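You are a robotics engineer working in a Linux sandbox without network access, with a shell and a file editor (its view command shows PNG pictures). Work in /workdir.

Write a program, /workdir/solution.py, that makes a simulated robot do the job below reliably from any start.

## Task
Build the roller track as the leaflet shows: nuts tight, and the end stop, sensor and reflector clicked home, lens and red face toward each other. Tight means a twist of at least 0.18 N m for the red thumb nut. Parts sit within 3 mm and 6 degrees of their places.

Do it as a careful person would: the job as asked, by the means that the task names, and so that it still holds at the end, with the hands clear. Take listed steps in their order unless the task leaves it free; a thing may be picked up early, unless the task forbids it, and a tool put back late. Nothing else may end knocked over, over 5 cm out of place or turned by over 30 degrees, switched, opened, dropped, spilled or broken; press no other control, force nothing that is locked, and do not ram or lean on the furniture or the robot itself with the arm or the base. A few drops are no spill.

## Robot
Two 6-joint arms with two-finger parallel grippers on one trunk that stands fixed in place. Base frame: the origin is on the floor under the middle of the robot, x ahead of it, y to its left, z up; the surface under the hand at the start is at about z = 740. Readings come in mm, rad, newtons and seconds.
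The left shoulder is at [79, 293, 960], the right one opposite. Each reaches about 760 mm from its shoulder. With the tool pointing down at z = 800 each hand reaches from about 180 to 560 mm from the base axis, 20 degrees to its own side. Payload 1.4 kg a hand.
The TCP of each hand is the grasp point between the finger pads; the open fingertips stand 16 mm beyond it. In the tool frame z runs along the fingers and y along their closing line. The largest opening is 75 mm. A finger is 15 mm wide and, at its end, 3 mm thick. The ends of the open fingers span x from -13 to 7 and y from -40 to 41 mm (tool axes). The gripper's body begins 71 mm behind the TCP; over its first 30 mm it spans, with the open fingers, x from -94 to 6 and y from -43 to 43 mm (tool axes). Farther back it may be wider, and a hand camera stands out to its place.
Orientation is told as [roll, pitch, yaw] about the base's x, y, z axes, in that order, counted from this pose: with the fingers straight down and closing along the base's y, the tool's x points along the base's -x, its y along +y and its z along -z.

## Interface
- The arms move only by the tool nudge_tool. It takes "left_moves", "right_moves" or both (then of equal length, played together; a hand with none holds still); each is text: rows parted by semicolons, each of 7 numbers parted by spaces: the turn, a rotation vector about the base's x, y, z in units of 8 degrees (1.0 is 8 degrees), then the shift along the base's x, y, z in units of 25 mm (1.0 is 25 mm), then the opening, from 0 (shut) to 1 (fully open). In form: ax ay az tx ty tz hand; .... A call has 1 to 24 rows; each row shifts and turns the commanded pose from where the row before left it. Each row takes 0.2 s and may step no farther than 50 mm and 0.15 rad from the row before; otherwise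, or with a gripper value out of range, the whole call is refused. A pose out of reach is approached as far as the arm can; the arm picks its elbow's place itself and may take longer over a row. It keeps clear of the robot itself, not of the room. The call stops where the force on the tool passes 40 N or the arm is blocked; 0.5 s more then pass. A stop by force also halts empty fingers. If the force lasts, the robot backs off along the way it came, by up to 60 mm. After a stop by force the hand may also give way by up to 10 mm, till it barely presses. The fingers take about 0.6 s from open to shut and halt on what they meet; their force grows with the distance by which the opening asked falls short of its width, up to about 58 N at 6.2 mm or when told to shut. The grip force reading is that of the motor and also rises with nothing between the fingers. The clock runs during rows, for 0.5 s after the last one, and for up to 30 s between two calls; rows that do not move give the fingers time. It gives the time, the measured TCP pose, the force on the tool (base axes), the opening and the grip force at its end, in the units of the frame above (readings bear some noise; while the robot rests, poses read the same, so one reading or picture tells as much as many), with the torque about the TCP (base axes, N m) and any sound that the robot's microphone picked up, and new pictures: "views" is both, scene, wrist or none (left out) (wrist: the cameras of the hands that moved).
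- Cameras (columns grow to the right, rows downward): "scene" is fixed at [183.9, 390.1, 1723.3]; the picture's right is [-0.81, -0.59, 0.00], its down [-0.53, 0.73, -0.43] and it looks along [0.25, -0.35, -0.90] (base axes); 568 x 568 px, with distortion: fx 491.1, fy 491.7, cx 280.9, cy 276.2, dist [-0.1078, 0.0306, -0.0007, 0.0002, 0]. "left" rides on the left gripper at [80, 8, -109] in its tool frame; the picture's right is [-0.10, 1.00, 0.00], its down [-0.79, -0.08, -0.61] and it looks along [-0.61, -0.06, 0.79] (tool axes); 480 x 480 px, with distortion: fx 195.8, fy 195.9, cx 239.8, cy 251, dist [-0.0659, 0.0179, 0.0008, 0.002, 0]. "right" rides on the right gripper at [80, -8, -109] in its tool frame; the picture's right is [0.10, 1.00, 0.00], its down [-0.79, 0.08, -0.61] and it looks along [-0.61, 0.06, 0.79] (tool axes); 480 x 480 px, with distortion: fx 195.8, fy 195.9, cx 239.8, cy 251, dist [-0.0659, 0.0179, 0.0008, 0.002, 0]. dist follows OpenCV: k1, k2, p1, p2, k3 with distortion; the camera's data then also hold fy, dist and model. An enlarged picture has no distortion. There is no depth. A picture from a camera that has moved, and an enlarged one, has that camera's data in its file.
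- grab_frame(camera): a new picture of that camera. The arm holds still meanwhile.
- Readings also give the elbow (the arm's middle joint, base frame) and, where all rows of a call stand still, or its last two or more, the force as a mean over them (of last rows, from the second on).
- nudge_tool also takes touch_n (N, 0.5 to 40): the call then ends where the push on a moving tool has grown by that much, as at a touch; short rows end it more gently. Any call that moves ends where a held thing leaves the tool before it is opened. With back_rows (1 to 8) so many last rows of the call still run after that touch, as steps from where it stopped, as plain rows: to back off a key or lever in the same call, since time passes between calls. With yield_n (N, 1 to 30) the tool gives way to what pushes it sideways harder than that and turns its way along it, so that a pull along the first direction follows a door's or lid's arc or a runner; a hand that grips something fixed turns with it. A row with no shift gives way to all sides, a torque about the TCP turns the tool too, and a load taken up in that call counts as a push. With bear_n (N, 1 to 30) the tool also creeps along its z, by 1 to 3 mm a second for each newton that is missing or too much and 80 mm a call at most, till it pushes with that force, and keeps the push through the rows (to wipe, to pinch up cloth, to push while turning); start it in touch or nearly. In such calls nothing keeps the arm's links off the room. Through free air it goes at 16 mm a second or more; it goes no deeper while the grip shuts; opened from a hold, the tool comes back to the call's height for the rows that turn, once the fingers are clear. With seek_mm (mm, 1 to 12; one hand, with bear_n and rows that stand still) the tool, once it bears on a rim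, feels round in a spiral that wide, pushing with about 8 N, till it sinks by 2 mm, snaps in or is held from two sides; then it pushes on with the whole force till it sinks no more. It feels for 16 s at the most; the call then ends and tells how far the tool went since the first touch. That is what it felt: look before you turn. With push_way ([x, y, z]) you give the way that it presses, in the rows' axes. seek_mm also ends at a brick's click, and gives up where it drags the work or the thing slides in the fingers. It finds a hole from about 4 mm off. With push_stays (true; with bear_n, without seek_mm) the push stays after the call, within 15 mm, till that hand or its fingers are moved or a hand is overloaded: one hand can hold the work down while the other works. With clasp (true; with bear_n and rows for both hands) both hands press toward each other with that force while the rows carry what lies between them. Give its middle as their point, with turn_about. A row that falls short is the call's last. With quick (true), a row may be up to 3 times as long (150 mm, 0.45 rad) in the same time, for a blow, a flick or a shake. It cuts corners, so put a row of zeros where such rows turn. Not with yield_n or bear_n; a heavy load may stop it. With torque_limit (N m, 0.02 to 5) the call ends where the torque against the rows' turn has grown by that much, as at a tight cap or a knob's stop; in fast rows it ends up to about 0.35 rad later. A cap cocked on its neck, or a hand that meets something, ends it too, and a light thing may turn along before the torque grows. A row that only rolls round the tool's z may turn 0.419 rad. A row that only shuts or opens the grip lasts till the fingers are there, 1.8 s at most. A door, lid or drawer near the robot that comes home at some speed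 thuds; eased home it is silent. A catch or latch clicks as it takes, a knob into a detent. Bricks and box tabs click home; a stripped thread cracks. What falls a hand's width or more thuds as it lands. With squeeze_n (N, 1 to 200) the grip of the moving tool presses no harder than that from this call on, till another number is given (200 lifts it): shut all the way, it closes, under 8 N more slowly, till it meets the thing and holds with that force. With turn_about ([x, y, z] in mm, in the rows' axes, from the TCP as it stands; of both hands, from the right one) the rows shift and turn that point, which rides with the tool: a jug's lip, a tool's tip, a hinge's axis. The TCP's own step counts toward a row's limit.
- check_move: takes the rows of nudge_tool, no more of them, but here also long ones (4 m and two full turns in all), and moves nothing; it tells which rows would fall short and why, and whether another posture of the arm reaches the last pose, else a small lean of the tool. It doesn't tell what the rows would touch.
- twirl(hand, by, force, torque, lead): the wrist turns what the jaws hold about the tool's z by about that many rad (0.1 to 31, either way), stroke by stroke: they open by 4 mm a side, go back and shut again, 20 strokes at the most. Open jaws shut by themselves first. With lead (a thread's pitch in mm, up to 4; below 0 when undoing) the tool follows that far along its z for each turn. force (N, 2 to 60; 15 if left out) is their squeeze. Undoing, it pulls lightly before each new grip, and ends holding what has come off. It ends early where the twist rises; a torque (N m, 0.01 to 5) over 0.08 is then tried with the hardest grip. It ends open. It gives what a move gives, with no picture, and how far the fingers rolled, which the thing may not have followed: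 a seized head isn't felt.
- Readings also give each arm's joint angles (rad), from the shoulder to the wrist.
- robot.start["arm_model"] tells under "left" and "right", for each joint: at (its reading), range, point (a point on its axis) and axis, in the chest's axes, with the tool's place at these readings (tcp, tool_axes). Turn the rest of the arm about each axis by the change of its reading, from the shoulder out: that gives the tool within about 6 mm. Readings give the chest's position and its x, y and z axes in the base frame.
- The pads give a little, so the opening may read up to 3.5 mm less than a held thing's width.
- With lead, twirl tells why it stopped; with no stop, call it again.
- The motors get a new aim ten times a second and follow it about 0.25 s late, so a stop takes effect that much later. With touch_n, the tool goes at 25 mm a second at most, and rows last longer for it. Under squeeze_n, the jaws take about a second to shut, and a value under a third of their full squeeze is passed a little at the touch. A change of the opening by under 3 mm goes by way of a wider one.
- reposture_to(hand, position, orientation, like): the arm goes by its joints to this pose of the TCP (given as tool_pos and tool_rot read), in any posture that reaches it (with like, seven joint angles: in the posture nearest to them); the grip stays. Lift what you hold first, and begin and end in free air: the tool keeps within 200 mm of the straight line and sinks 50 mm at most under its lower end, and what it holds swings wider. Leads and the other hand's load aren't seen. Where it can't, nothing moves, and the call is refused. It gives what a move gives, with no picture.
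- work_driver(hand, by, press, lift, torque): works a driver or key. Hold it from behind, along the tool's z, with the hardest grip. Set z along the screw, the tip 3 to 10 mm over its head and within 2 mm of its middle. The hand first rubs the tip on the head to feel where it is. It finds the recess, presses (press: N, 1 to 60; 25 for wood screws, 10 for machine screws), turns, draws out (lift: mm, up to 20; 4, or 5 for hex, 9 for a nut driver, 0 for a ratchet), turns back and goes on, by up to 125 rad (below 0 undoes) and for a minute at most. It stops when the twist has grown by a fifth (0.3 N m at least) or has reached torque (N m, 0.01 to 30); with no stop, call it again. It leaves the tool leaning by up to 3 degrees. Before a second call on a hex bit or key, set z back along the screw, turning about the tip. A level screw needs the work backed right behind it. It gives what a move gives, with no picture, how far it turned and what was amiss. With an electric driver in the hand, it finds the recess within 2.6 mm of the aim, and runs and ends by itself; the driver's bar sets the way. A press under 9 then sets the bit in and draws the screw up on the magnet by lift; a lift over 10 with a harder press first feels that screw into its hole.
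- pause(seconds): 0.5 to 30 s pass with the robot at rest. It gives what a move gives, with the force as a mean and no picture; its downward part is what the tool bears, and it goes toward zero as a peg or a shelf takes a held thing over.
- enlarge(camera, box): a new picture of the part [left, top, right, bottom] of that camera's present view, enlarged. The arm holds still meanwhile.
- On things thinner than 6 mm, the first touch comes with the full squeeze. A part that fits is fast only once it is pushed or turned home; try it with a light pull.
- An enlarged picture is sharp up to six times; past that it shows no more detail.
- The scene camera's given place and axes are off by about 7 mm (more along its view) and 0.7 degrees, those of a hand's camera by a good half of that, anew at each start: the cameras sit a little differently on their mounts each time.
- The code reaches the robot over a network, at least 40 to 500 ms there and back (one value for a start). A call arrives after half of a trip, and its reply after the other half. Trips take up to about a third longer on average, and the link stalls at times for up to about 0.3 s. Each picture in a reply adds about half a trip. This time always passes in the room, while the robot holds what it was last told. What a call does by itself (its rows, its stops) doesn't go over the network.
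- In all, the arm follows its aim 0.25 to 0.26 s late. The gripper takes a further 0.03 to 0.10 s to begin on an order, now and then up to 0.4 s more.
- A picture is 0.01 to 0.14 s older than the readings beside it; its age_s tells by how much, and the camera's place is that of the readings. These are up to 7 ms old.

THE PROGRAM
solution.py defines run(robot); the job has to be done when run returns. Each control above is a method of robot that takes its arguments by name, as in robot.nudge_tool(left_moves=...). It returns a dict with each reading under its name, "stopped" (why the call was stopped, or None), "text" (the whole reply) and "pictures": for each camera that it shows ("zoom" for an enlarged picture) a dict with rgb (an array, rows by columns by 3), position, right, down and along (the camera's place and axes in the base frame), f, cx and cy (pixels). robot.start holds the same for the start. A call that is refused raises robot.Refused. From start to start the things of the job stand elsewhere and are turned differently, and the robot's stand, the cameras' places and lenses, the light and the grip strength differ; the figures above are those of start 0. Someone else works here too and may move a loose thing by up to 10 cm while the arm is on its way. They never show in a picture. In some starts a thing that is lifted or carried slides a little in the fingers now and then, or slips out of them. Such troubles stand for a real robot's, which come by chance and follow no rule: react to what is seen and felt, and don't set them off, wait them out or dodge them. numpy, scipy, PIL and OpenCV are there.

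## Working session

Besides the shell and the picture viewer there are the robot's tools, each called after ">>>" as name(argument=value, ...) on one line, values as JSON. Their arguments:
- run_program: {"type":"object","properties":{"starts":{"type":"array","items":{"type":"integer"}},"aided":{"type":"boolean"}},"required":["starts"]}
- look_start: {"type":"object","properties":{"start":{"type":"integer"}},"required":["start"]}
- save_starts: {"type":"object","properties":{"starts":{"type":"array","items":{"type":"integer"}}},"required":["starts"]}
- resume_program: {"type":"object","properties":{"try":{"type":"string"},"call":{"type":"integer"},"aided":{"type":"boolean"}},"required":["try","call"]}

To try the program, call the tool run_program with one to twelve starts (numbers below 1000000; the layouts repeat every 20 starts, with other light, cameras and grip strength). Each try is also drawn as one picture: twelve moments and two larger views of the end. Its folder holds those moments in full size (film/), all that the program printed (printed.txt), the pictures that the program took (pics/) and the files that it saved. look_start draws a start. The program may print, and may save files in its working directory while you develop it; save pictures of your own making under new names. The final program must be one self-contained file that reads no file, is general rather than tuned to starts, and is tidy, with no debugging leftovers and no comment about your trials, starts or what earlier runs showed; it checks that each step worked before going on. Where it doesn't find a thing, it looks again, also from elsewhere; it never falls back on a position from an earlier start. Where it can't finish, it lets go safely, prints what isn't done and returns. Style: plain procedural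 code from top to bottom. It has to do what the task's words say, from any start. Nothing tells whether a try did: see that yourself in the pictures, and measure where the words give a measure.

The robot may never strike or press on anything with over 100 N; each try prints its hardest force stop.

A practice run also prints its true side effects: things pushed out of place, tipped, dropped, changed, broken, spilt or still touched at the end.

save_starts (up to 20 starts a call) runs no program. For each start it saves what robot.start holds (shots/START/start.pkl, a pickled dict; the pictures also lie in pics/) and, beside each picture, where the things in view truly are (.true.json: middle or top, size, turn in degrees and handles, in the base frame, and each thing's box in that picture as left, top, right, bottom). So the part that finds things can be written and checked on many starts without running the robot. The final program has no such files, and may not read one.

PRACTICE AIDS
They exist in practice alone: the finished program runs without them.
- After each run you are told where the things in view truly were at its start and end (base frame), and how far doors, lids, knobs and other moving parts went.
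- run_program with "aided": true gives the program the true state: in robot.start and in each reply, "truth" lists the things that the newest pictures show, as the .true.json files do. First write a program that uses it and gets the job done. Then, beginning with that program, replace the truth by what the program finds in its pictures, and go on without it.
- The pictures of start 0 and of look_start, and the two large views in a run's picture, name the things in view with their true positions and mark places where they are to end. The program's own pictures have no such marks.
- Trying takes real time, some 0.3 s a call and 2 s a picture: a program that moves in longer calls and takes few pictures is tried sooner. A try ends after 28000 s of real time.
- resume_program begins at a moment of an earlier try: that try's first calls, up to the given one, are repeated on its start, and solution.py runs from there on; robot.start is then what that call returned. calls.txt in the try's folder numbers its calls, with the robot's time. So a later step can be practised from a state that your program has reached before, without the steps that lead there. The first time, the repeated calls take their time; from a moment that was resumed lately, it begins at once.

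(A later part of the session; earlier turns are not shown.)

```bash
cd /workdir && cat src/a_head.py src/k_steps.py src/l_run.py src/z_dev.py
```

```text
"""Builds the roller track that the leaflet shows, with two soft arms and their hand cameras.

Lengths are in mm and poses are 4 x 4 matrices in the base frame.  Parts are measured by fitting
edge models to pictures; every fit also refines a model of the arms' errors.
"""
import re
from functools import lru_cache
from itertools import product

import cv2
import numpy as np
from scipy.linalg import eigh
from scipy.spatial import ConvexHull, distance_matrix
from scipy.spatial.transform import Rotation

TABLE = 740.0
HANDS = ('left', 'right')
SIDE = {'left': 1, 'right': -1}
UP = np.array([0.0, 0.0, 1.0])


# ---------------------------------------------------------------- geometry

def shift(x=0.0, y=0.0, z=0.0):
    T = np.eye(4)
    T[:3, 3] = x, y, z
    return T


def spin(axis, angle):
    T = np.eye(4)
    j, k = (axis + 1) % 3, (axis + 2) % 3
    T[j, j] = T[k, k] = np.cos(angle)
    T[k, j] = np.sin(angle)
    T[j, k] = -T[k, j]
    return T


def rot_x(degrees):
    return spin(0, np.radians(degrees))


def rot_y(degrees):
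    return spin(1, np.radians(degrees))


def rot_z(degrees):
    return spin(2, np.radians(degrees))


def inverse(T):
    out = np.eye(4)
    out[:3, :3] = T[:3, :3].T
    out[:3, 3] = -T[:3, :3].T @ T[:3, 3]
    return out


def apply(T, points):
    return np.asarray(points, float) @ T[:3, :3].T + T[:3, 3]


def nudged(T, d):
    """T shifted by d[:3] and turned about its own origin by d[3:], both in the outer axes."""
    out = np.eye(4)
    out[:3, :3] = cv2.Rodrigues(np.array(d[3:6], float))[0] @ T[:3, :3]
    out[:3, 3] = T[:3, 3] + d[:3]
    return out


def gap(A, B):
    """The d with nudged(B, d) == A."""
    return np.r_[A[:3, 3] - B[:3, 3], Rotation.from_matrix(A[:3, :3] @ B[:3, :3].T).as_rotvec()]


def unit(v):
    return v / np.maximum(np.linalg.norm(v, axis=-1, keepdims=True), 1e-9)


def yaw_of(T):
    return np.degrees(np.arctan2(T[1, 0], T[0, 0]))


# ---------------------------------------------------------------- the leaflet's steps

HOLES, PINS, FOOT = [(x, 0, 0) for x in both(STUD_X)], [(x, 0, 0) for x in both(STUD_Y)], [(0, 0, 0)]
RAIL_TOP = PLATE_TOP + RAIL_HEIGHT
STRIP_TOP = RAIL_TOP + STRIP_HEIGHT
POST_DEPTH = SOCKET_TOP - PLATE_TOP

# For each kind: the points of it that have to meet their places, the height at which they go in, and how well to aim.
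ENTRIES = {'rail': (HOLES, STUD_TOP - PLATE_TOP, 1.2), 'strip': (HOLES, STUD_TOP - RAIL_TOP, 1.2),
           'steel': (PINS, 15.5, 1.3), 'orange': (PINS, 15.5, 1.3), 'nut': (FOOT, STUD_TOP - STRIP_TOP, 1.0),
           'stop': ([(x, 0, 0) for x in both(25)], POST_DEPTH, 1.0), 'sensor': (FOOT, POST_DEPTH, 1.0), 'reflector': (FOOT, POST_DEPTH, 1.0)}

NUT_GRIP = make_grip((0, 0, 9.5), 0, 15, 10, 25.4)['held']
NUT_SQUEEZE, NUT_OPENING = 52, 42
FREE_RUN, LONGEST_RUN = 5.3 * 360, 10 * 360
TIGHT = 0.36    # N m as read: the asked twist and the most that the joints' friction adds


def height_of(name, place):
    """How high the highest of a thing's meeting points is above its place."""
    return misses(name, place, ENTRIES[kind_of(name)][0])[:, 2].max()


def rub(hand, tool, radius):
    """Rubs the held thing lightly on a rim, in a spiral round the tool pose, so that it sinks in where it fits."""
    spiral = [rot_z(180 * r)[:3, 0] * r for r in np.arange(1, radius, 1 / 6)]
    follow({hand: [joints_for(hand, shift(*step) @ tool) for step in spiral]}, 2.5, pushes={hand: np.zeros(6)})


def enter(hand, place):
    """Lowers the held thing until it has gone into its place."""
    name = arms[hand]['holds']
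    points, entry, tolerance = ENTRIES[kind_of(name)]
    for _ in range(4):
        line_up(hand, place, points, entry + 4, tolerance)
        for radius in (0, 4, 6):
            if radius:
                rub(hand, tool_for(hand, where('plate') @ place, entry - 4), radius)
                note('rubbed', name, misses(name, place, points), radius)
            slide(hand, tool_for(hand, where('plate') @ place, entry - 6), 3, force=-2 * UP)
            inspect(hand)
            note('pressed', name, misses(name, place, points), radius)
            if height_of(name, place) < entry - 3.5:
                break
        if height_of(name, place) < entry - 3.5 and np.abs(misses(name, place, points)[:, :2]).max() < 4:
            return
        slide(hand, shift(0, 0, entry + 6 - misses(name, place, points)[:, 2].min()) @ where(hand), 6)
    raise Trouble(f'the {name} does not go in')


def push_home(hand, place):
    """Lowers the held thing step by step; where it catches, it is rubbed loose rather than forced."""
    name, caught = arms[hand]['holds'], 0
    while caught < 5:
        before = height_of(name, place)
        slide(hand, tool_for(hand, where('plate') @ place, max(0, before - 15)), 5, force=-(3 + caught) * UP)
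        inspect(hand)
        height = height_of(name, place)
        note('home', name, caught, misses(name, place, ENTRIES[kind_of(name)][0]))
        if height < 3 + caught:
            return
        if height > before - 5:
            caught += 1
            rub(hand, tool_for(hand, where('plate') @ place, height - 4), 3 + caught)
    raise Trouble(f'the {name} does not go home')


def click_home(hand, place):
    """Presses the held thing in until it clicks, or until it is down and holds against a light pull."""
    name = arms[hand]['holds']
    for force in (6, 10, 15, 20, 26):
        slide(hand, tool_for(hand, where('plate') @ place), 4, force=-force * UP, point=where(name)[:3, 3])
        inspect(hand)
        note('home', name, force, misses(name, place, ENTRIES[kind_of(name)][0]), arms[hand]['force'], session['clicked'])
        if not session['clicked'] and force >= 15 and height_of(name, place) < 2:
            slide(hand, where(hand), 4, force=3 * UP, point=where(name)[:3, 3])
            inspect(hand)
            session['clicked'] = height_of(name, place) < 2
        if session['clicked']:
            return
    raise Trouble(f'the {name} does not click')


def turning_range(hand, name):
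    """The longest run of headings, clockwise, through which a hand can turn a nut."""
    inward = toward_shoulder(hand, where(name))
    headings = np.degrees(np.arctan2(-inward[1], -inward[0])) + np.arange(125, -126, -2.5)
    easy = strain(hand, shift(*where(name)[:3, 3]) @ np.array([rot_z(heading) for heading in headings]) @ NUT_GRIP) < 2.9
    runs = np.split(headings, np.nonzero(np.diff(easy))[0] + 1)[int(not easy[0])::2]
    return max(runs, key=len, default=headings[:0])


def tighten(name, place):
    """Turns a nut down stroke by stroke until the twist stays high; the grip slips before the thread could strip."""
    def seat(heading):
        return shift(*(where('plate') @ place)[:3, 3] + max(0, height_of(name, place)) * UP) @ rot_z(heading) @ NUT_GRIP

    def turn(start, end, pushes=None):
        headings = np.linspace(start, end, int(abs(end - start) / 8) + 2)[1:]
        follow({hand: [joints_for(hand, seat(heading)) for heading in headings]}, pushes=pushes, rate=0.36)

    hand = max(HANDS, key=lambda hand: (len(turning_range(hand, name)), -reach_of(hand, where(name)[:3, 3])))
    headings = turning_range(hand, name)
    if len(headings) < 20:
        raise Trouble(f'the {name} is out of reach')
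    first, last, firm = headings[0], headings[-1], 0
    note('tighten', name, hand, first, last)
    travel(hand, raised(hand, seat(first), 22), NUT_OPENING)
    while firm < 2:
        doubt(name, (0, 0, 0.5, 0, 0, 0))
        if look(hand, *landmarks(), name) is False or session['turned'][name] > LONGEST_RUN:
            raise Trouble(f'the {name} does not run down the stud')
        if np.linalg.norm(gap(seat(first), where(hand))[:3]) > 8:
            slide(hand, seat(first), 8)
        settle(hand, seat(first), [(0, 0, 10)], 2.2, upright=1, tries=2)
        set_fingers({hand: 0}, squeeze_n=NUT_SQUEEZE)
        if abs(arms[hand]['width'] - 24.5) > 2.5:
            raise Trouble(f'the fingers missed the {name}')
        heading = first
        while heading > last + 5 and firm < 2 and np.linalg.norm(gap(seat(heading), where(hand))[:2]) < 5:
            step = min(heading - last, 12 if firm else max(28, FREE_RUN - session['turned'][name]))
            turn(heading, heading - step, {hand: push_for(hand, -UP * (session['turned'][name] < 360))})
            heading -= step
            session['turned'][name] += step
            firm = firm + 1 if arms[hand]['twist'] > TIGHT else 0
            note('turned', name, session['turned'][name], arms[hand]['twist'], height_of(name, place), arms[hand]['width'], gap(where(hand), seat(heading)))
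        if firm:
            relax([hand])
        set_fingers({hand: NUT_OPENING})
        if firm < 2:
            turn(heading, first)
    slide(hand, raised(hand, where(hand), 40), 10)
    doubt(name, (0, 0, 1, 0, 0, 0))
    look(hand, *landmarks(), name)
    note('TIGHT', name, misses(name, place, FOOT))
    if height_of(name, place) > 2.5:
        raise Trouble(f'the {name} sticks before it is down')


def confirm(hand, name, place):
    """Looks with both hands, if need be from higher up, whether a thing has stayed in its place."""
    for height in (0, 30):
        if height:
            slide(hand, raised(hand, where(hand), height))
        put(name, 'plate', place, (1, 1.5, 0.7, 0.005, 0.005, 0.005))
        seen = look_across(hand, name) or look(hand, *landmarks(), name)
        note('FITTED', name, seen, misses(name, place, ENTRIES[kind_of(name)][0]))
        if seen and np.abs(misses(name, place, ENTRIES[kind_of(name)][0])).max() < 3.5:
            return
    if seen is False:
        find_again(name)
    if seen is not None and np.abs(misses(name, place, ENTRIES[kind_of(name)][0])).max() > 3.5:
        raise Trouble(f'the {name} has not stayed in its place')


def next_part(kind, place):
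    """The loose part of a kind that is in a hand or on the plate, or else nearest at hand and to its place."""
    def effort(name):
        point = where(name)[:3, 3]
        hindrance = -2000 if frames[name]['parent'] in HANDS else -1000 if on_plate(name) else 1000 * has_fallen(name)
        return hindrance + reach_to(point) + 0.5 * np.linalg.norm(point - (where('plate') @ place)[:3, 3])

    return min((name for name in things(kind) if name not in session['fitted']), key=effort)


def fit_part(kind, places):
    """Fetches a part and fits it in one of its places, which are all as good as each other; returns the part and the place."""
    name = next_part(kind, places[0])
    points, entry, _ = ENTRIES[kind]
    endings = holds(name, [where('plate') @ place for place in places], final_grips(name), 'held', entry + 10, 30)
    if not endings:
        raise Trouble(f'the place of the {name} is out of reach')
    hand = fetch(name, endings)
    place = min(places, key=lambda place: strain(hand, tool_for(hand, where('plate') @ place)))
    travel(hand, raised(hand, tool_for(hand, where('plate') @ place, entry), 22))
    doubt('plate', (0.2, 0.2, 0, 0, 0, 0.001))
    check_place(hand, 'plate')
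    look_at_held(hand, *landmarks()[1:])
    post_lookout(hand, shift(0, 0, entry) @ where('plate') @ place, points)
    checkpoint(name + ' held')
    session['clicked'] = False
    enter(hand, place)
    if kind != 'nut':
        (click_home if kind in ('stop', 'sensor', 'reflector') else push_home)(hand, place)
    let_go(hand, 'plate')
    confirm(hand, name, shift(0, 0, 6 * (kind == 'nut')) @ place)
    return name, place


def leaflet():
    """The parts in the leaflet's order: each one's kind and its places in the plate's frame."""
    def places(x, y, z, turns):
        return [shift(x, y, z) @ rot_z(turn) for turn in turns]

    steps = [('rail', places(0, y, PLATE_TOP, (0, 180))) for y in (STUD_Y, -STUD_Y)]
    steps += [('steel', places(NOTCHES[k], 0, 39.5, both(90))) for k in (5, 3, 2, 1, 0)]
    steps += [('orange', places(NOTCHES[k], 0, 39.5, both(90))) for k in (6, 4)]
    steps += [('strip', places(0, y, RAIL_TOP, (0, 180))) for y in (STUD_Y, -STUD_Y)]
    steps += [('nut', places(x, y, STRIP_TOP, range(0, 360, 15))) for x, y in STUDS]
    return steps + [('stop', places(SLOT_X, 0, PLATE_TOP, both(90))), ('sensor', places(SOCKET_X, -SOCKET_Y, PLATE_TOP, [90])),
                    ('reflector', places(SOCKET_X, SOCKET_Y, PLATE_TOP, [-90]))]


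def recover():
    """After a trouble: brings the hands into free air and finds what is lost."""
    for hand in HANDS:
        name = arms[hand]['holds']
        if has_slipped_out(hand):
            carry(hand, None)
            session['lost'][name] = where(name)
            put(name, *arms[hand]['origin'], LYING if arms[hand]['origin'][0] == 'table' else TUMBLED)
    for hand in HANDS:
        if where(hand)[2, 3] < TABLE + TRAVEL_HEIGHT:
            relax([hand])
            if not arms[hand]['holds'] and arms[hand]['opening'] < arms[hand]['width'] - 3:
                set_fingers({hand: arms[hand]['width'] + 12})
            slide(hand, raised(hand, where(hand), 30), 8)
    for name in list(session['lost']):
        find_again(name)
    for hand in HANDS:
        if arms[hand]['holds']:
            doubt(arms[hand]['holds'], 2 * SLIDING)


def persist(step, *arguments):
    """Does a step, and does it again after a trouble; after several, with a fresh grip on its part."""
    for attempt in range(8):
        try:
            if attempt:
                recover()
            if attempt % 3 == 0 or step is not fit_part:
                empty_hands()
            return step(*arguments)
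        except (Trouble, ValueError) as trouble:    # the latter from a fit that has nothing to go on
            note('TROUBLE', trouble, traceback.format_exc() * isinstance(trouble, ValueError))
            reason = trouble
    raise Trouble(reason)


def do_step(kind, places):
    if kind == 'strip' and not any(kind_of(name) == 'strip' for name in session['fitted']):
        persist(gather_nuts)
    name, place = persist(fit_part, kind, places)
    if kind == 'nut':
        session['turned'][name] = 0
        checkpoint(name + ' on')
        persist(tighten, name, place)
    session['fitted'][name] = place
    put(name, 'plate', place, SEATED)
    checkpoint(name + ' fitted')


def clear_hands():
    """Sets down whatever the hands still hold, and takes them out of the way."""
    session['lost'].clear()
    recover()
    empty_hands()
    for hand in HANDS:
        stand_aside(hand)


def run(robot):
    begin(robot)
    steps = leaflet()
    try:
        persist(find_everything)
        checkpoint('surveyed')
        persist(bring_plate)
        checkpoint('plate')
        while steps:
            do_step(*steps[0])
            steps.pop(0)
    except Trouble as trouble:
        print(f'Given up, as {trouble}.  Not done:', ', '.join(kind for kind, _ in steps))
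    try:
        persist(clear_hands)
    except Trouble as trouble:
        print(f'The hands are not clear, as {trouble}.')


import pickle, time, traceback, os
np.set_printoptions(precision=2, suppress=True, linewidth=200)
DEV = {'calls': 0, 'log': [], 'time': 0, 'pics': 0, 'last': None, 'out': None, 'rec': [], 'moved': 0, 'fits': [], 'usual': set()}
def say(*a):
    line = f"{DEV['calls']:4d} {DEV['time']:6.1f} " + ' '.join(str(x) for x in a)
    if DEV['out']: DEV['out'].write(line + '\n'); DEV['out'].flush()
def dev_overlay(view, name, fit):
    if DEV['last'] is None or DEV['last'][0] is not view:
        dev_flush()
        DEV['last'] = [view, cv2.resize(view['rgb'].astype(np.uint8)[..., ::-1], (720, 720), interpolation=cv2.INTER_CUBIC), DEV['pics']]
        DEV['pics'] += 1
    im, k = DEV['last'][1], 720 / view['size'][0]
    if name in frames and frames[name]['model']:
        pts = edge_samples(view, frames[name]['model'], fit['pose'], surroundings(view, name), 6)[0]
        for x, y in np.round((project(view, apply(fit['pose'], pts)) + .5) * k - .5).astype(int):
            if 0 <= x < 720 and 0 <= y < 720: im[y:y + 2, x:x + 2] = (0, 255, 0) if fit['share'] >= 0.6 and fit['support'] >= 0.3 else (255, 0, 255)
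    return DEV['last'][2]
def dev_flush():
    if DEV['last'] is not None:
        os.makedirs('ov', exist_ok=True); cv2.imwrite(f"ov/{DEV['last'][2]:04d}.jpg", DEV['last'][1], [cv2.IMWRITE_JPEG_QUALITY, 85])
def note(kind, *a):
    if not DEV['out'] or kind == 'map': return
    if kind == 'TROUBLE': DEV['troubles'] = DEV.get('troubles', 0) + 1
    if kind == 'fit':
        view, name, fit = a
        if 'fitted' in session:
            say('  fit', name, 'ov%d' % dev_overlay(view, name, fit), 'share %.2f sup %.2f n %d surprise %.1f slack %d' % (fit['share'], fit['support'], fit['count'], fit['surprise'], fit['slack']))
    elif kind == 'arrive':
        hand, before, goal, pushes = a; arm = arms[hand]
        DEV['log'].append((DEV['calls'], hand, before, goal, true_joints(hand), arm['aim'].copy(), arm['read'].copy(), arm['way'].copy(), bool(pushes)))
        say('  arrive', hand[0], 'push' if pushes else 'free', 'move', np.round(gap(forward(hand, goal), forward(hand, before))[:3]), 'off', gap(where(hand), forward(hand, goal))[:3], 'dq', np.round(1000 * (true_joints(hand) - goal)).astype(int), 'F', arm['force'])
    elif kind == 'held': say(kind, a[0], a[1][:3, 3], np.round(Rotation.from_matrix(a[1][:3, :3]).as_euler('xyz', degrees=True), 1))
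    elif kind == 'candidate': say(kind, a[0], '%.2f' % a[1], a[2][:2, 3], np.array(a[3]))
    else: say(kind, *[np.round(x, 2).tolist() if isinstance(x, np.ndarray) else x for x in a])
def checkpoint(label):
    if DEV['out']:
        say('CHECKPOINT', label, 'resume at', DEV['moved']); os.makedirs('ck', exist_ok=True)
        slim = {k: {**f, 'model': (f['model'] if k == 'table' else bool(f['model']))} for k, f in frames.items()}
        pickle.dump((slim, arms, {k: v for k, v in session.items() if k != 'robot'}, DEV['moved']), open(f"ck/{DEV['moved']}.pkl", 'wb'))
def dev_load(robot):
    import glob
    q = np.r_[read_joints(robot.start, 'left'), read_joints(robot.start, 'right')]
    def far(path):
        a = pickle.load(open(path, 'rb'))[1]
        return np.abs(np.r_[a['left']['read'], a['right']['read']] - q).max()
    path = min(sorted(glob.glob('/workdir/runs/*/ck/*.pkl'), reverse=True), key=lambda p: round(far(p), 5))
    f, a, s, calls = pickle.load(open(path, 'rb'))
    frames.clear(); frames.update({k: {**v, 'model': v['model'] if k == 'table' else MODELS[kind_of(k)] if v['model'] else None} for k, v in f.items()})
    arms.update(a); session.update({'turned': {}, 'lenses': {}, 'lost': {}, **s}); DEV['calls'] = DEV['moved'] = calls; DEV['path'] = path
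    say('LOADED', path, far(path))
class Counted:
    def __init__(s, robot): s.robot, s.start, s.Refused = robot, robot.start, robot.Refused
    def __getattr__(s, k):
        def f(**kw):
            if DEV['time'] > DEV.get('limit', 3100): raise RuntimeError('TOO LONG')
            r = getattr(s.robot, k)(**kw); DEV['calls'] += 1; DEV['time'] = r.get('time_s', DEV['time'])
            if 'time_s' in r and 'left_tool_pos' in r: DEV['moved'] = DEV['calls']
            DEV['rec'].append((DEV['calls'], k, kw, {a: b for a, b in r.items() if a != 'pictures'}))
            extra = [l for l in r['text'].split('\n') if l.strip() and not l.startswith(('left_', 'right_', 'chest', 'time_s')) and 'joints allow a turn' not in l]
            if k not in ('grab_frame', 'enlarge') and (k != 'nudge_tool' or set(kw) - {'left_moves', 'right_moves', 'quick', 'squeeze_n'} or not set(extra) <= DEV['usual']):
                say('CALL', k, {a: b if 'moves' not in a else b.count(';') + 1 for a, b in kw.items()}, '->', r['stopped'], '|', ' / '.join(extra)[:600], [x for x in r if not x.startswith(('left_', 'right_', 'chest')) and 'joints allow' not in x and x not in ('time_s', 'text', 'stopped', 'pictures')])
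            return r
        return f
_fit_model = fit_model
def fit_model(view, model, guess, spread, others):
    fit = _fit_model(view, model, guess, spread, others)
    if DEV['out'] and DEV['calls'] > 21:
        key = lambda m: next((k for k, v in MODELS.items() if v is m), m)
        DEV['fits'].append((DEV['calls'], view['hand'], session['casts'][view['hand']], key(model), guess, spread.astype(np.float32), [(key(m), T.astype(np.float32)) for m, T in others], {k: v for k, v in fit.items() if k != 'information'}))
    return fit
def dev_run(robot, main, resume=None):
    DEV['out'] = open('log.txt', 'w'); t = time.time()
    robot = Counted(robot)
    try:
        if resume:
            dev_load(robot); session['robot'] = robot
        main(robot)
    except Exception:
        say(traceback.format_exc()); print(traceback.format_exc()[-150:])
    dev_flush(); pickle.dump(DEV['log'], open('arrive.pkl', 'wb')); pickle.dump(DEV['rec'], open('rec.pkl', 'wb')); pickle.dump(DEV['fits'], open('fits.pkl', 'wb')); say('END'); print('real %.0f s sim %.0f cpu %.0f' % (time.time() - t, DEV['time'], time.process_time()), 'troubles', DEV.get('troubles', 0))
```

```bash
cd /workdir && cat src/e_belief.py src/b_kin.py
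```

```text
# ---------------------------------------------------------------- what the robot believes

# frames: for each name its parent, its pose there, its model and its six places in the covariance.
# A hand's pose follows from the joint readings, their backlash, steady offsets and a passing wobble.
frames, arms, session = {}, {}, {}
BACKLASH = np.array([35, 10, 8, 8, 10, 12]) * 1e-4
WOBBLE = 0.0028
VIEWS_KEPT = 16
LYING = (4, 4, 0.1, 0.001, 0.001, 0.04)
TUMBLED = (2.5, 2.5, 2.5, 0.08, 0.08, 0.08)
SLIDING = np.array([0.7, 0.03, 1, 0.0005, 0.02, 0.0005])
SEATED = (0.5, 0.5, 0.15, 0.001, 0.001, 0.003)
RANGE_ERROR = 0.015


def camera_mount(hand):
    return shift(80, 8 * SIDE[hand], -109) @ rot_z(5.71 * SIDE[hand]) @ rot_y(-37.7) @ rot_z(90)


def new_slot(sigmas):
    size = len(session['cov'])
    session['cov'] = np.pad(session['cov'], (0, 6))
    session['cov'][size:, size:] = np.diag(np.square(sigmas))
    return slice(size, size + 6)


def put(name, parent, pose, sigmas, model=None):
    """Enters a thing, or enters it anew, with errors of its own."""
    if name not in frames:
        frames[name] = {'slot': new_slot(sigmas), 'model': None}
    frames[name].update(parent=parent, pose=pose, model=model or frames[name]['model'])
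    slot = frames[name]['slot']
    session['cov'][slot] = session['cov'][:, slot] = 0
    doubt(name, sigmas)


def doubt(name, sigmas):
    slot = arms[name]['wobble slot'] if name in HANDS else frames[name]['slot']
    session['cov'][slot, slot] += np.diag(np.square(np.broadcast_to(sigmas, 6)))


def true_joints(hand):
    arm = arms[hand]
    return arm['read'] - arm['play'] * arm['backlash'] + arm['offsets'] + arm['wobble']


def where(name):
    if name is None:
        return np.eye(4)
    return forward(name, true_joints(name)) if name in HANDS else where(frames[name]['parent']) @ frames[name]['pose']


def relative(name, base):
    return inverse(where(base)) @ where(name)


def carried(slopes, start, end):
    """How a nudge of the pose start moves the pose end that rides on it."""
    return np.vstack([slopes[:3] + np.cross(slopes[3:].T, end[:3, 3] - start[:3, 3]).T, slopes[3:]])


def in_axes(T):
    return np.kron(np.eye(2), T[:3, :3])


def slopes_of(name):
    """How each error in the covariance nudges a frame."""
    slopes = np.zeros((6, len(session['cov'])))
    if name in HANDS:
        arm, J = arms[name], jacobian(name, true_joints(name))[1]
        slopes[:, arm['offsets slot']], slopes[:, arm['wobble slot']], slopes[:, arm['backlash slot']] = J, J, -J * arm['play']
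    elif name is not None:
        parent = frames[name]['parent']
        slopes = carried(slopes_of(parent), where(parent), where(name))
        slopes[:, frames[name]['slot']] += in_axes(where(parent))
    return slopes


def relative_slopes(name, base):
    return in_axes(where(base)).T @ (slopes_of(name) - carried(slopes_of(base), where(base), where(name)))


def sigmas_of(name, base='table'):
    slopes = relative_slopes(name, base)
    return np.sqrt(np.abs(np.diag(slopes @ session['cov'] @ slopes.T)))


def tie(name, parent, source=None):
    """Lets a frame ride on a parent, from where it (or source) is now and with the errors of that."""
    slopes, slot = relative_slopes(source or name, parent), frames[name]['slot']
    cross = slopes @ session['cov']
    own = cross @ slopes.T
    frames[name].update(pose=relative(source or name, parent), parent=parent)
    session['cov'][slot], session['cov'][:, slot] = cross, cross.T
    session['cov'][slot, slot] = own


def confine(name, pose, free):
    """Sets a frame to this pose, but for those of its six freedoms that are marked free."""
    slot = frames[name]['slot']
    frames[name]['pose'] = nudged(pose, gap(frames[name]['pose'], pose) * free)
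    session['cov'][slot] *= np.array(free)[:, None]
    session['cov'][:, slot] *= free


def absorb(slopes, information, pull):
    """The Kalman step for a measurement in information form."""
    cross = session['cov'] @ slopes.T
    gain = cross @ np.linalg.inv(np.eye(6) + information @ slopes @ cross)
    change = gain @ pull
    cov = session['cov'] - gain @ information @ cross.T
    session['cov'] = (cov + cov.T) / 2
    for frame in frames.values():
        frame['pose'] = nudged(frame['pose'], change[frame['slot']])
    for arm in arms.values():
        for error in ('offsets', 'wobble', 'backlash'):
            arm[error] = arm[error] + change[arm[error + ' slot']]


def read_joints(reply, hand):
    T = shift(*reply[hand + '_tool_pos'])
    T[:3, :3] = Rotation.from_euler('xyz', reply[hand + '_tool_rot']).as_matrix()
    return joints_for(hand, T @ TOOL_DOWN)


def take_readings(reply):
    for sound in re.findall(r'snap|click|pop', str(reply.get('heard', ''))):
        session['clicked'] = sound != 'pop'
    for hand, arm in arms.items():
        step = read_joints(reply, hand) - arm['read']
        arm['read'] = arm['read'] + step
        arm['play'] = np.clip(arm['play'] + step / np.maximum(arm['backlash'], 0.001), -1, 1)
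        arm['width'] = reply[hand + '_gripper_width']
        arm['force'] = np.array(reply[hand + '_wrist_force'])
        arm['twist'] = reply[hand + '_wrist_torque'][2]
        keep, slot = np.exp(-np.abs(step).sum() / 0.8), arm['wobble slot']
        arm['wobble'] = keep * arm['wobble']
        session['cov'][slot] *= keep
        session['cov'][:, slot] *= keep
        doubt(hand, np.hypot(WOBBLE * np.sqrt(1 - keep ** 2), np.clip(np.abs(step), 0.0003, 0.001)))
    return reply


def begin(robot):
    frames.clear()
    session.update(robot=robot, cov=np.zeros((0, 0)), casts={}, lenses={}, views=0, fitted={}, turned={}, faced=set(), lost={})
    put('table', None, shift(0, 0, TABLE - 1), (0, 0, 3, 0, 0, 0), table_model([(200, -900), (200, 900), (1200, -900), (1200, 900)]))
    for hand in HANDS:
        q = read_joints(robot.start, hand)
        arms[hand] = {'read': q, 'aim': q, 'opening': 75.0, 'holds': None, 'astray': False, 'loaded': False, 'weight': 0.0,
                      'way': np.zeros(6), 'sag': np.zeros(6), 'stick': STICTION, 'push': np.zeros(6),
                      'play': np.zeros(6), 'offsets': np.zeros(6), 'wobble': np.zeros(6),
                      'backlash': BACKLASH, 'backlash slot': new_slot(0.6 * BACKLASH),
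                      'offsets slot': new_slot([0.015, 0.015, 0.015, 0.045, 0.045, 0.045]), 'wobble slot': new_slot([WOBBLE] * 6)}
        put(hand + ' camera', hand, camera_mount(hand), (3.5, 3.5, 3.5, 0.005, 0.005, 0.005))
    take_readings(robot.start)


# ---------------------------------------------------------------- looking

def things(kind=''):
    return [name for name, frame in frames.items() if frame['model'] and name != 'table' and name.startswith(kind)]


def arm_bodies(hand, q, with_links=True):
    """Models and poses of the parts of an arm that can hide things."""
    T, points = chain(hand, q)[:2]
    links = new_model()
    for a, b in (*zip(points[1:4], points[2:5]), apply(T, [(90, 0, -100), (-44, 0, -150)])) if with_links else ():
        add_tube(links, a, b, 45, HAND, rings=(), sides=False)
    return [(hand_model(arms[hand]['width']), T), (links, np.eye(4))]


def view_from(hand, picture):
    """A view of a picture that a hand's camera has just taken; the place of the camera becomes a frame of its own."""
    view = make_view(picture, session['casts'][hand])
    session['views'] += 1
    frame = f"view {session['views'] % VIEWS_KEPT}"
    put(frame, None, np.eye(4), np.zeros(6))
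    tie(frame, None, hand + ' camera')
    to_camera = inverse(where(frame))
    view.update(hand=hand, frame=frame,
                bodies=[(model, to_camera @ T) for side in HANDS for model, T in arm_bodies(side, true_joints(side), side != hand)])
    return view


def snap(hand):
    picture = session['robot'].grab_frame(camera=hand)['pictures'][hand]
    if hand not in session['casts']:
        session['casts'][hand] = colour_cast(picture)
    view = view_from(hand, picture)
    session['lenses'][hand] = {'frame': hand + ' camera', **{key: view[key] for key in ('f', 'centre', 'dist', 'size')}}
    return view


def pixels_of(view, name, points):
    """Where a view shows points of a frame; those behind the camera are left out."""
    seen = apply(relative(name, view['frame']), points)
    return project(view, seen[seen[:, 2] > 0.3 * np.linalg.norm(seen, axis=1)])


def zoom(hand, name, margin=12):
    """An enlarged view of a thing, or None if it is out of the camera's sight."""
    lens = session['lenses'][hand]
    pixels = pixels_of(lens, name, frames[name]['model']['points'])
    pixels = pixels[inside(lens, pixels)]
    if not len(pixels):
        return None
    half = np.clip(np.ptp(pixels, axis=0).max() / 2 + margin, 40, 200)
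    middle = np.clip((pixels.min(0) + pixels.max(0)) / 2, half, lens['size'] - half)
    box = [int(round(v)) for v in (*(middle - half), *(middle + half))]
    return view_from(hand, session['robot'].enlarge(camera=hand, box=box)['pictures']['zoom'])


def surroundings(view, name):
    """What else the view shows.  Fingers that hold the thing are given by their true outline."""
    to_camera, holder = inverse(where(view['frame'])), frames[name]['parent']
    bodies = [(frames[thing]['model'], to_camera @ where(thing)) for thing in things() + ['table'] if thing != name]
    if holder in HANDS and holder != view['hand']:
        return bodies + [(gripper_model(arms[holder]['width']), to_camera @ where(holder))] + view['bodies'][2 * (holder == 'left'):][:2]
    return bodies + view['bodies']


def try_fit(view, name, model=None, others=None, slack=0.0):
    """Fits a thing in a view, without believing the result yet; slack (mm) widens the search."""
    guess, slopes = relative(name, view['frame']), relative_slopes(name, view['frame'])
    pixel = np.linalg.norm(guess[:3, 3]) / view['f'][0]
    search = 2 * slopes @ session['cov'] @ slopes.T + np.diag(np.repeat([0.5 * pixel, 0.002], 3) ** 2)
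    if slack:
        loose = slopes[:, frames[name]['slot']] * slack * play_of(name)
        search += loose @ loose.T
    fit = fit_model(view, model or frames[name]['model'], guess, search, surroundings(view, name) if others is None else others)
    move = gap(fit['pose'], guess)
    errors = np.diag(np.repeat([0.05 + 0.1 * pixel, 0.0007], 3) ** 2)
    errors[:3, :3] += RANGE_ERROR ** 2 * np.outer(fit['middle'], fit['middle'])
    soften = np.linalg.inv(np.eye(6) + fit['information'] @ errors)
    return {**fit, 'information': soften @ fit['information'], 'pull': soften @ (fit['information'] + np.linalg.inv(search)) @ move,
            'surprise': move @ np.linalg.solve(search, move), 'merit': fit['share'] + fit['support'], 'slack': slack}


def play_of(name):
    """The ways in which a thing may have shifted, for each mm."""
    parent = frames[name]['parent']
    return SLIDING if parent in HANDS else np.array([1, 1, 0, 0, 0, 0.004]) if parent == 'table' else np.repeat([1, 0.004], 3)


def measure(view, name, blame=None, slacks=(4, 10)):
    """Fits a thing in a view and takes the result over.  None: not in sight; False: not where expected.

    A surprise is laid on the thing, or on the frame blame."""
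    fixed = name in session['fitted']
    if fixed:
        put(name, 'plate', session['fitted'][name], SEATED)
    fit = try_fit(view, name)
    for slack in () if frames[name]['parent'] == 'plate' else slacks:
        if fit['count'] >= 10 and fit['merit'] < 1.45:
            wider = try_fit(view, name, slack=slack)
            fit = wider if wider['merit'] > fit['merit'] + 0.2 and wider['count'] > 0.6 * fit['count'] else fit
    note('fit', view, name, fit)
    if fit['count'] < 10:
        return None
    if fit['share'] < 0.6 or fit['support'] < 0.3 or (fixed and fit['surprise'] > 20):
        return False
    if fit['surprise'] > 20 or fit['slack']:
        doubt(blame or name, (fit['slack'] + np.sqrt(fit['surprise'] / 10)) * play_of(name))
    absorb(relative_slopes(name, view['frame']), fit['information'], fit['pull'])
    return True


def likeness(view, model, T, colour):
    """How well the head of a post at the pose T in the camera's frame tells where this colour shows and where not: 1 at best."""
    outline = project(view, apply(T, model['points'][model['points'][:, 2] > NECK]))
    low, high = np.maximum(outline.min(0), 0), np.minimum(outline.max(0), view['size'] - 1)
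    pixels = np.stack(np.meshgrid(*np.linspace(low, high, 60).T), -1).reshape(-1, 2)
    directions = rays(view, pixels)
    depth, shown, _, owner = cast_rays(directions, [(model, T)] + view['bodies'])
    head = (owner == 0) & (shown != MARK) & (apply(inverse(T), directions * depth[:, None])[:, 2] > NECK)
    wrong = np.abs(lookup(view['maps'][colour], pixels[None])[0] - (shown == colour))
    return 1 - sum(wrong[group].sum() / (group.sum() + 40) for group in (head & (shown == colour), head & (shown != colour)))


def measure_fingers(view):
    """Ties the camera to the fingers that it sees."""
    hand = view['hand']
    fit = try_fit(view, hand, finger_model(arms[hand]['width']), [])
    if fit['share'] > 0.7:
        absorb(relative_slopes(hand, view['frame']), fit['information'], fit['pull'])


# ---------------------------------------------------------------- arm kinematics

JOINT_LOW = np.array([-2.583, -1.536, 0.26, -1.536, 0.035, -2.059])
JOINT_HIGH = np.array([3.019, 2.059, 3.054, 1.536, 3.107, 2.059])
TOOL_DOWN = rot_y(180)


def chain(hand, q):
    """The tool's pose, and a point on each joint's axis with that axis."""
    s = -SIDE[hand]
    links = ((shift(60, 300 * SIDE[hand], 960), 2, s, 0), (shift(20, 0, 0), 1, 1, 0), (shift(0, 0, 264), 1, 1, 0),
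             (shift(-60, 0, 245), 1, 1, 0), (shift(0, 0, 74), 0, s, np.pi / 2), (np.eye(4), 2, s, 0))
    T, points, axes = np.eye(4), [], []
    for (link, axis, sign, zero), angle in zip(links, q):
        T = T @ link @ spin(axis, sign * (angle - zero))
        points.append(T[:3, 3])
        axes.append(sign * T[:3, axis])
    return T @ shift(44, 0, 166.3), np.array(points), np.array(axes)


def forward(hand, q):
    return chain(hand, q)[0]


def jacobian(hand, q):
    T, points, axes = chain(hand, q)
    return T, np.vstack([np.cross(axes, T[:3, 3] - points).T, axes.T])


def joints_for(hand, T):
    """Joint angles for a tool pose or a stack of them; the arm is stretched toward one out of reach."""
    s = -SIDE[hand]
    x, y, z, place = (T[..., :3, k] for k in range(4))
    wrist = place - 44 * x - 166.3 * z - (60, 300 * SIDE[hand], 960)
    heading = np.arctan2(wrist[..., 1], wrist[..., 0])
    cos, sin = np.cos(heading), np.sin(heading)
    pitch = np.arctan2(cos * z[..., 0] + sin * z[..., 1], -z[..., 2])
    yaw = np.arcsin(np.clip(cos * z[..., 1] - sin * z[..., 0], -1, 1))
    unrolled = -np.stack([np.cos(pitch) * cos, np.cos(pitch) * sin, np.sin(pitch)], -1)
    roll = np.arctan2(-(unrolled * y).sum(-1), (unrolled * x).sum(-1))
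    out, up = np.hypot(wrist[..., 0], wrist[..., 1]) - 20 - 74 * np.sin(pitch), wrist[..., 2] + 74 * np.cos(pitch)
    fore, bent = np.hypot(60, 245), np.arctan2(60, 245)
    elbow = np.arccos(np.clip((out ** 2 + up ** 2 - 264 ** 2 - fore ** 2) / (2 * 264 * fore), -1, 1))
    shoulder = np.arctan2(out, up) - np.arctan2(fore * np.sin(elbow), 264 + fore * np.cos(elbow))
    return np.stack([s * heading, shoulder, elbow + bent, np.pi - pitch - shoulder - elbow - bent, np.pi / 2 - s * yaw, s * roll], -1)
```

```bash
cd /workdir && cat src/f_motion.py
```

```text
# ---------------------------------------------------------------- moving

STICTION = np.array([5, 14, 10, 7, 8, 8]) * 1e-3
STIFFNESS = np.array([80, 80, 80, 10, 10, 10]) * 1e3
SCATTER = np.array([25, 40, 40, 30, 25, 30]) * 1e-4
JOINT_STEP = np.array([0.09, 0.08, 0.09, 0.12, 0.12, 0.4])
TRAVEL_HEIGHT = 125.0


class Trouble(Exception):
    """A step did not work out."""


def tool_pose(position, heading=0.0, pitch=0.0, roll=0.0):
    """Fingers down, then leaning forward by pitch, with forward turned to heading."""
    return shift(*position) @ rot_z(heading) @ rot_y(-pitch) @ rot_z(roll) @ TOOL_DOWN


def strain(hand, T):
    """How awkward a tool pose (or each of a stack) is for an arm: about 0 to 3, infinite where out of reach."""
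    q = joints_for(hand, T) - arms[hand]['offsets']
    base, elbow, yaw = q[..., 0], q[..., 2], q[..., 4]
    spare = np.minimum(q - JOINT_LOW, JOINT_HIGH - q)[..., [1, 3, 4, 5]].min(-1)
    off_trunk = T[..., 0, 3] - 190 * T[..., 0, 2] - 235 + 0.6 * np.maximum(T[..., 2, 3] - 790, 0)
    cost = 2 * ramp(elbow, 1.1, 0.45) ** 2 + ramp(elbow, 2.2, 2.8) + ramp(spare, 0.3, 0.06) + 0.3 * np.abs(yaw - np.pi / 2)
    cost = cost + ramp(base, 0.7, 1.25) + ramp(off_trunk, 35, 0)
    return np.where((elbow < 0.45) | (elbow > 2.8) | (spare < 0.06) | (np.abs(base) > 1.25) | (off_trunk < 0), np.inf, cost)


def toward_shoulder(hand, T):
    return unit(np.array([60, 300 * SIDE[hand], T[2, 3]]) - T[:3, 3])


def raised(hand, T, height):
    """The tool pose T lifted, and drawn in, leant or rolled back as far as the arm's reach demands."""
    back, unroll = toward_shoulder(hand, T), SIDE[hand] * np.sign(joints_for(hand, T)[5])
    for step in range(30):
        for lean, roll in ((0, 0), (step, 0), (step, step)):
            pose = nudged(T, np.r_[height * UP + 5 * step * back, 0.01 * lean * np.cross(UP, back)]) @ rot_z(roll * unroll)
            if strain(hand, pose) < 2.6 + 0.05 * step:
                return pose
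    return shift(*height * (UP + back)) @ T


def line(hand, start, goal):
    """Joint angles along a straight line of the tool."""
    d = gap(goal, start)
    count = int(np.linalg.norm(d[:3]) / 8 + np.linalg.norm(d[3:]) / 0.05) + 1
    return [joints_for(hand, nudged(start, d * k / count)) for k in range(1, count + 1)]


def paced(hand, path, speed, rate):
    """The path from the present joints on, cut into rows that the arm can follow; speed and rate are in mm and rad a row."""
    corners = np.array([true_joints(hand), *path])
    fine = np.vstack([np.linspace(a, b, int(np.abs(b - a).max() / 0.03) + 1, endpoint=False)
                      for a, b in zip(corners, corners[1:])] + [corners[-1]])
    poses = [forward(hand, q) for q in fine]
    steps = np.array([gap(b, a) for a, b in zip(poses, poses[1:])])
    slow = np.where(fine[1:, 2] < 0.9, 0.6, 1)
    cost = np.max([np.linalg.norm(steps[:, :3], axis=1) / speed, np.linalg.norm(steps[:, 3:], axis=1) / rate,
                   np.abs(np.diff(fine, axis=0) / JOINT_STEP).max(1) / slow], axis=0)
    clock = np.r_[0, np.cumsum(cost + 1e-9)]
    count = int(clock[-1]) + 1 + (clock[-1] > 0.5) + (clock[-1] > 3)
    shares = np.minimum(np.minimum(np.arange(1, count + 1) * 0.5, np.arange(count, 0, -1) * 0.4), 1)
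    times = np.cumsum(shares) / shares.sum() * clock[-1]
    return np.stack([np.interp(times, clock, fine[:, j]) for j in range(6)], 1)


def weight_lead(hand, q):
    return arms[hand]['weight'] * jacobian(hand, q)[1][2] / STIFFNESS


def aims_for(hand, rows, push):
    """The commands that take the true joints through these rows, against stiction and backlash, and build up a push."""
    arm, aims = arms[hand], []
    moved_to, aim = true_joints(hand), arm['aim'] - arm['push']
    for k, q in enumerate(rows, 1):
        moving = np.abs(q - moved_to) > 0.0006
        arm['way'] = np.where(moving, np.sign(q - moved_to), 0 if arm['loaded'] else arm['way'])
        fresh = q - arm['offsets'] - arm['wobble'] + arm['sag'] + weight_lead(hand, q)
        fresh += np.where(moving, arm['way'] * (arm['stick'] + arm['backlash']), arm['play'] * arm['backlash'])
        aim = np.where(moving | arm['loaded'], fresh, aim)
        moved_to, arm['loaded'] = np.where(moving, q, moved_to), False
        aims.append(aim + arm['push'] + (push - arm['push']) * k / len(rows))
    arm['push'] = push
    return aims


def rows_for(hand, aims, opening=None, quick=False):
    arm, rows = arms[hand], []
    opening = arm['opening'] if opening is None else opening
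    for aim in aims:
        aim = np.clip(aim, JOINT_LOW + [0, 0, 0.12, 0, 0, 0], JOINT_HIGH)
        d = gap(forward(hand, aim), forward(hand, arm['aim']))
        parts = int(max(np.linalg.norm(d[:3]) / 49, np.linalg.norm(d[3:]) / (0.44 if quick else 0.148))) + 1
        rows += [np.r_[np.degrees(d[3:]) / 8 / parts, d[:3] / 25 / parts, opening / 75]] * parts
        arm['aim'] = aim
    return rows


def lose_aim(hand):
    """The robot has shifted its command by itself, to about where the tool is."""
    arms[hand].update(aim=arms[hand]['read'], push=np.zeros(6), astray=True)


def restate_aim(hand):
    """Gives the command outright, which rows cannot do."""
    q = arms[hand]['aim']
    T = forward(hand, q) @ TOOL_DOWN
    try:
        reply = take_readings(session['robot'].reposture_to(hand=hand, position=T[:3, 3].tolist(), like=np.insert(q, 2, 0).tolist(),
                                                            orientation=Rotation.from_matrix(T[:3, :3]).as_euler('xyz').tolist()))
    except session['robot'].Refused:
        return
    arms[hand]['astray'] = False
    if reply['stopped']:
        lose_aim(hand)


def take_back(hand, rows):
    """These rows were not played after all."""
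    T = forward(hand, arms[hand]['aim'])
    for row in rows[::-1]:
        T = nudged(T, -np.r_[25 * row[3:6], np.radians(8 * row[:3])])
    arms[hand].update(aim=joints_for(hand, T), astray=True, loaded=True)


def has_slipped_out(hand):
    return arms[hand]['holds'] and arms[hand]['width'] < arms[hand]['grip']['width'] - 5.5


def play(rows, **options):
    """Sends rows for one hand or both."""
    count = max(len(r) for r in rows.values())
    rows = {hand: r + [np.r_[np.zeros(6), r[-1][6]]] * (count - len(r)) for hand, r in rows.items()}
    for first in range(0, count, 24):
        texts = {hand + '_moves': ';'.join(' '.join(f'{v:.5f}' for v in row) for row in r[first:first + 24])
                 for hand, r in rows.items()}
        try:
            reply = take_readings(session['robot'].nudge_tool(**texts, **options))
        except session['robot'].Refused as refusal:
            for hand in rows:
                take_back(hand, rows[hand][first:])
            raise Trouble(f'a move was refused: {refusal}') from None
        short = re.search(r'out of reach.*?row (\d+)', reply['text'])
        for hand in rows:
            arms[hand]['opening'] = 75 * rows[hand][0][6]
            if reply['stopped']:
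                lose_aim(hand)
            elif short:
                take_back(hand, rows[hand][first + int(short[1]) - 1:])
        if short or reply['stopped']:
            raise Trouble('the arm did not get there: ' + (reply['stopped'] or short[0]))
        if any(has_slipped_out(hand) for hand in HANDS):
            raise Trouble('a part has slipped out')


def learn_lag(hand, before, goal):
    """Learns from an arrival in free air how far each joint stays behind its command."""
    arm = arms[hand]
    if arm['astray'] or np.linalg.norm(gap(where(hand), forward(hand, goal)).reshape(2, 3), axis=1) @ (1, 100) > 9:
        arm.update(aim=arm['aim'] - arm['sag'], sag=np.zeros(6))
        restate_aim(hand)
        return
    short = np.clip(goal - true_joints(hand), -0.015, 0.015) * (np.abs(goal - before) > 0.0006)
    arm['sag'] = np.clip(arm['sag'] + (0.25 + 0.4 * ramp(np.abs(goal - before).sum(), 0.1, 1)) * short, -0.02, 0.02)
    arm['stick'] = np.clip(arm['stick'] + 0.15 * short * arm['way'], 0.3 * STICTION, 2.5 * STICTION)


def follow(paths, speed=36, opening=None, pushes=None, rate=0.11):
    """Takes hands along joint paths.  Where they touch something, pushes gives what each joint is to lead by."""
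    rows, before, quick = {}, {}, rate > 0.14
    for hand, path in paths.items():
        before[hand] = true_joints(hand)
        aims = aims_for(hand, paced(hand, path, speed, rate), pushes[hand] if pushes else np.zeros(6))
        rows[hand] = rows_for(hand, aims + aims[-1:], opening, quick)
        arms[hand]['loaded'] = bool(pushes)
    play(rows, **({'quick': True} if quick else {}))
    for hand, path in paths.items():
        note('arrive', hand, before[hand], path[-1], pushes)
        if not pushes:
            learn_lag(hand, before[hand], path[-1])


def push_for(hand, force, point=None):
    """What the joints have to lead by for the tool to push with this force at a point."""
    T, J = jacobian(hand, true_joints(hand))
    lever = np.zeros(3) if point is None else point - T[:3, 3]
    return J.T @ np.r_[force, np.cross(lever, force)] / STIFFNESS


def slide(hand, goal, speed=12, force=None, point=None):
    follow({hand: line(hand, where(hand), goal)}, speed, pushes=None if force is None else {hand: push_for(hand, force, point)})


def settle(hand, goal, points, tolerance, upright=0.4, tries=4):
    """Brings points that ride on the tool to where the tool pose goal has them.  Tells whether they are there.

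    A joint that breaks loose overshoots a little, so as few joints are moved as will do."""
    weights = np.r_[1, 1, upright, 25, 25, 25]
    for attempt in range(tries + 1):
        q = true_joints(hand)
        T, J = jacobian(hand, q)
        misses = np.array([weights * gap(goal @ shift(*point), T @ shift(*point)) for point in points])
        close = np.linalg.norm(misses, axis=1).max() < tolerance
        if close or attempt == tries:
            return close
        slopes, best = np.vstack([weights[:, None] * carried(J, T, T @ shift(*point)) for point in points]), np.inf
        for chosen in list(product((0, 1), repeat=6))[1:]:
            A = slopes * chosen
            step = np.linalg.solve(A.T @ A + 100 * np.eye(6), A.T @ misses.ravel())
            expected = np.sum((misses.ravel() - A @ step) ** 2) + np.sum((A * SCATTER) ** 2)
            if expected < best and np.abs(step) @ chosen > 0.0007:
                best, aim = expected, q + step
        follow({hand: [aim]}, 12)


def relax(hands):
    follow({hand: [true_joints(hand)] for hand in hands}, pushes={hand: np.zeros(6) for hand in hands})


def set_fingers(openings, **options):
    play({hand: rows_for(hand, [arms[hand]['aim']] * 2, opening) for hand, opening in openings.items()}, **options)


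def out_of(T, length):
    """The tool pose T drawn upward in the plane of the pads."""
    return shift(*length * unit(UP - T[2, 1] * T[:3, 1])) @ T


def at_travel_height(hand, T):
    points = [(0, 0, 18), (95, 0, -94), (95, 0, -124)]
    if arms[hand]['holds']:
        points = np.vstack([points, apply(relative(arms[hand]['holds'], hand), frames[arms[hand]['holds']]['model']['points'])])
    return raised(hand, T, max(0, TABLE + TRAVEL_HEIGHT - apply(T, points)[:, 2].min()))


def route(hand, goal):
    """A path to a tool pose: straight if that is close by, else up, across and down."""
    now = where(hand)
    d = gap(goal, now)
    if np.linalg.norm(d[:2]) < 25 and np.abs(joints_for(hand, goal) - true_joints(hand))[4:].max() < 0.25:
        return line(hand, now, goal)
    top = at_travel_height(hand, goal)
    return line(hand, now, at_travel_height(hand, now)) + [joints_for(hand, top)] + line(hand, top, goal)


def rest_pose(hand):
    return tool_pose((300, 450 * SIDE[hand], 960), 20 * SIDE[hand], 10)


def stand_aside(hand):
    if np.linalg.norm(gap(rest_pose(hand), where(hand))[:3]) > 40:
        follow({hand: route(hand, rest_pose(hand))})


def other(hand):
    return HANDS[hand == 'left']


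def skeleton(hand, q):
    """Points along an arm and through its hand."""
    T, joints = chain(hand, q)[:2]
    corners = np.vstack([joints[2:5], apply(T, [(-44, 0, -90), (0, 0, 0), (80, 0, -109)])])
    return np.vstack([np.linspace(a, b, 7) for a, b in zip(corners, corners[1:])])


def travel(hand, goal, opening=None):
    stand_aside(other(hand))
    follow({hand: route(hand, goal)}, opening=opening)


def reach_of(hand, point):
    return np.hypot(point[0] - 60, point[1] - 300 * SIDE[hand])


def reach_to(point):
    return min(reach_of(hand, point) for hand in HANDS)


def camera_poses(hand, target, dips, distances):
    """Places of a hand's camera, and its tool poses in free air, from which the target shows above the fingertips."""
    poses = np.array([tool_pose(target - distance * (rot_z(heading) @ rot_y(dip))[:3, 0], heading, 90 - dip, roll)
                      for heading in range(0, 360, 15) for dip in dips for distance in distances for roll in (0, 45, -45)])
    eyes, poses = poses[:, :3, 3], poses @ rot_y(12) @ shift(-80, 0, 109)
    usable = (poses[:, 2, 3] > TABLE + TRAVEL_HEIGHT + 18) & (eyes[:, 0] > 200) & (strain(hand, poses) < 1.5)
    return eyes[usable], poses[usable]


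def viewpoints(target, count):
    """The nearer hand, and tool poses from which it looks down on the target from different sides."""
    hand = min(HANDS, key=lambda hand: reach_of(hand, target) + 200 * bool(arms[hand]['holds']))
    eyes, poses = camera_poses(hand, target, (30, 38, 46, 55, 65, 78), (290, 350, 430, 520))
    ways, apart, chosen = unit(eyes - target), 0.7, []
    merits = ways[:, 2] - np.linalg.norm(eyes - target, axis=1) / 900 - 0.2 * strain(hand, poses)
    for _ in range(count if len(poses) else 0):
        chosen.append(np.argmax(merits + 1.5 * apart))
        apart = np.minimum(apart, np.linalg.norm(ways - ways[chosen[-1]], axis=1))
    return hand, poses[chosen]
```

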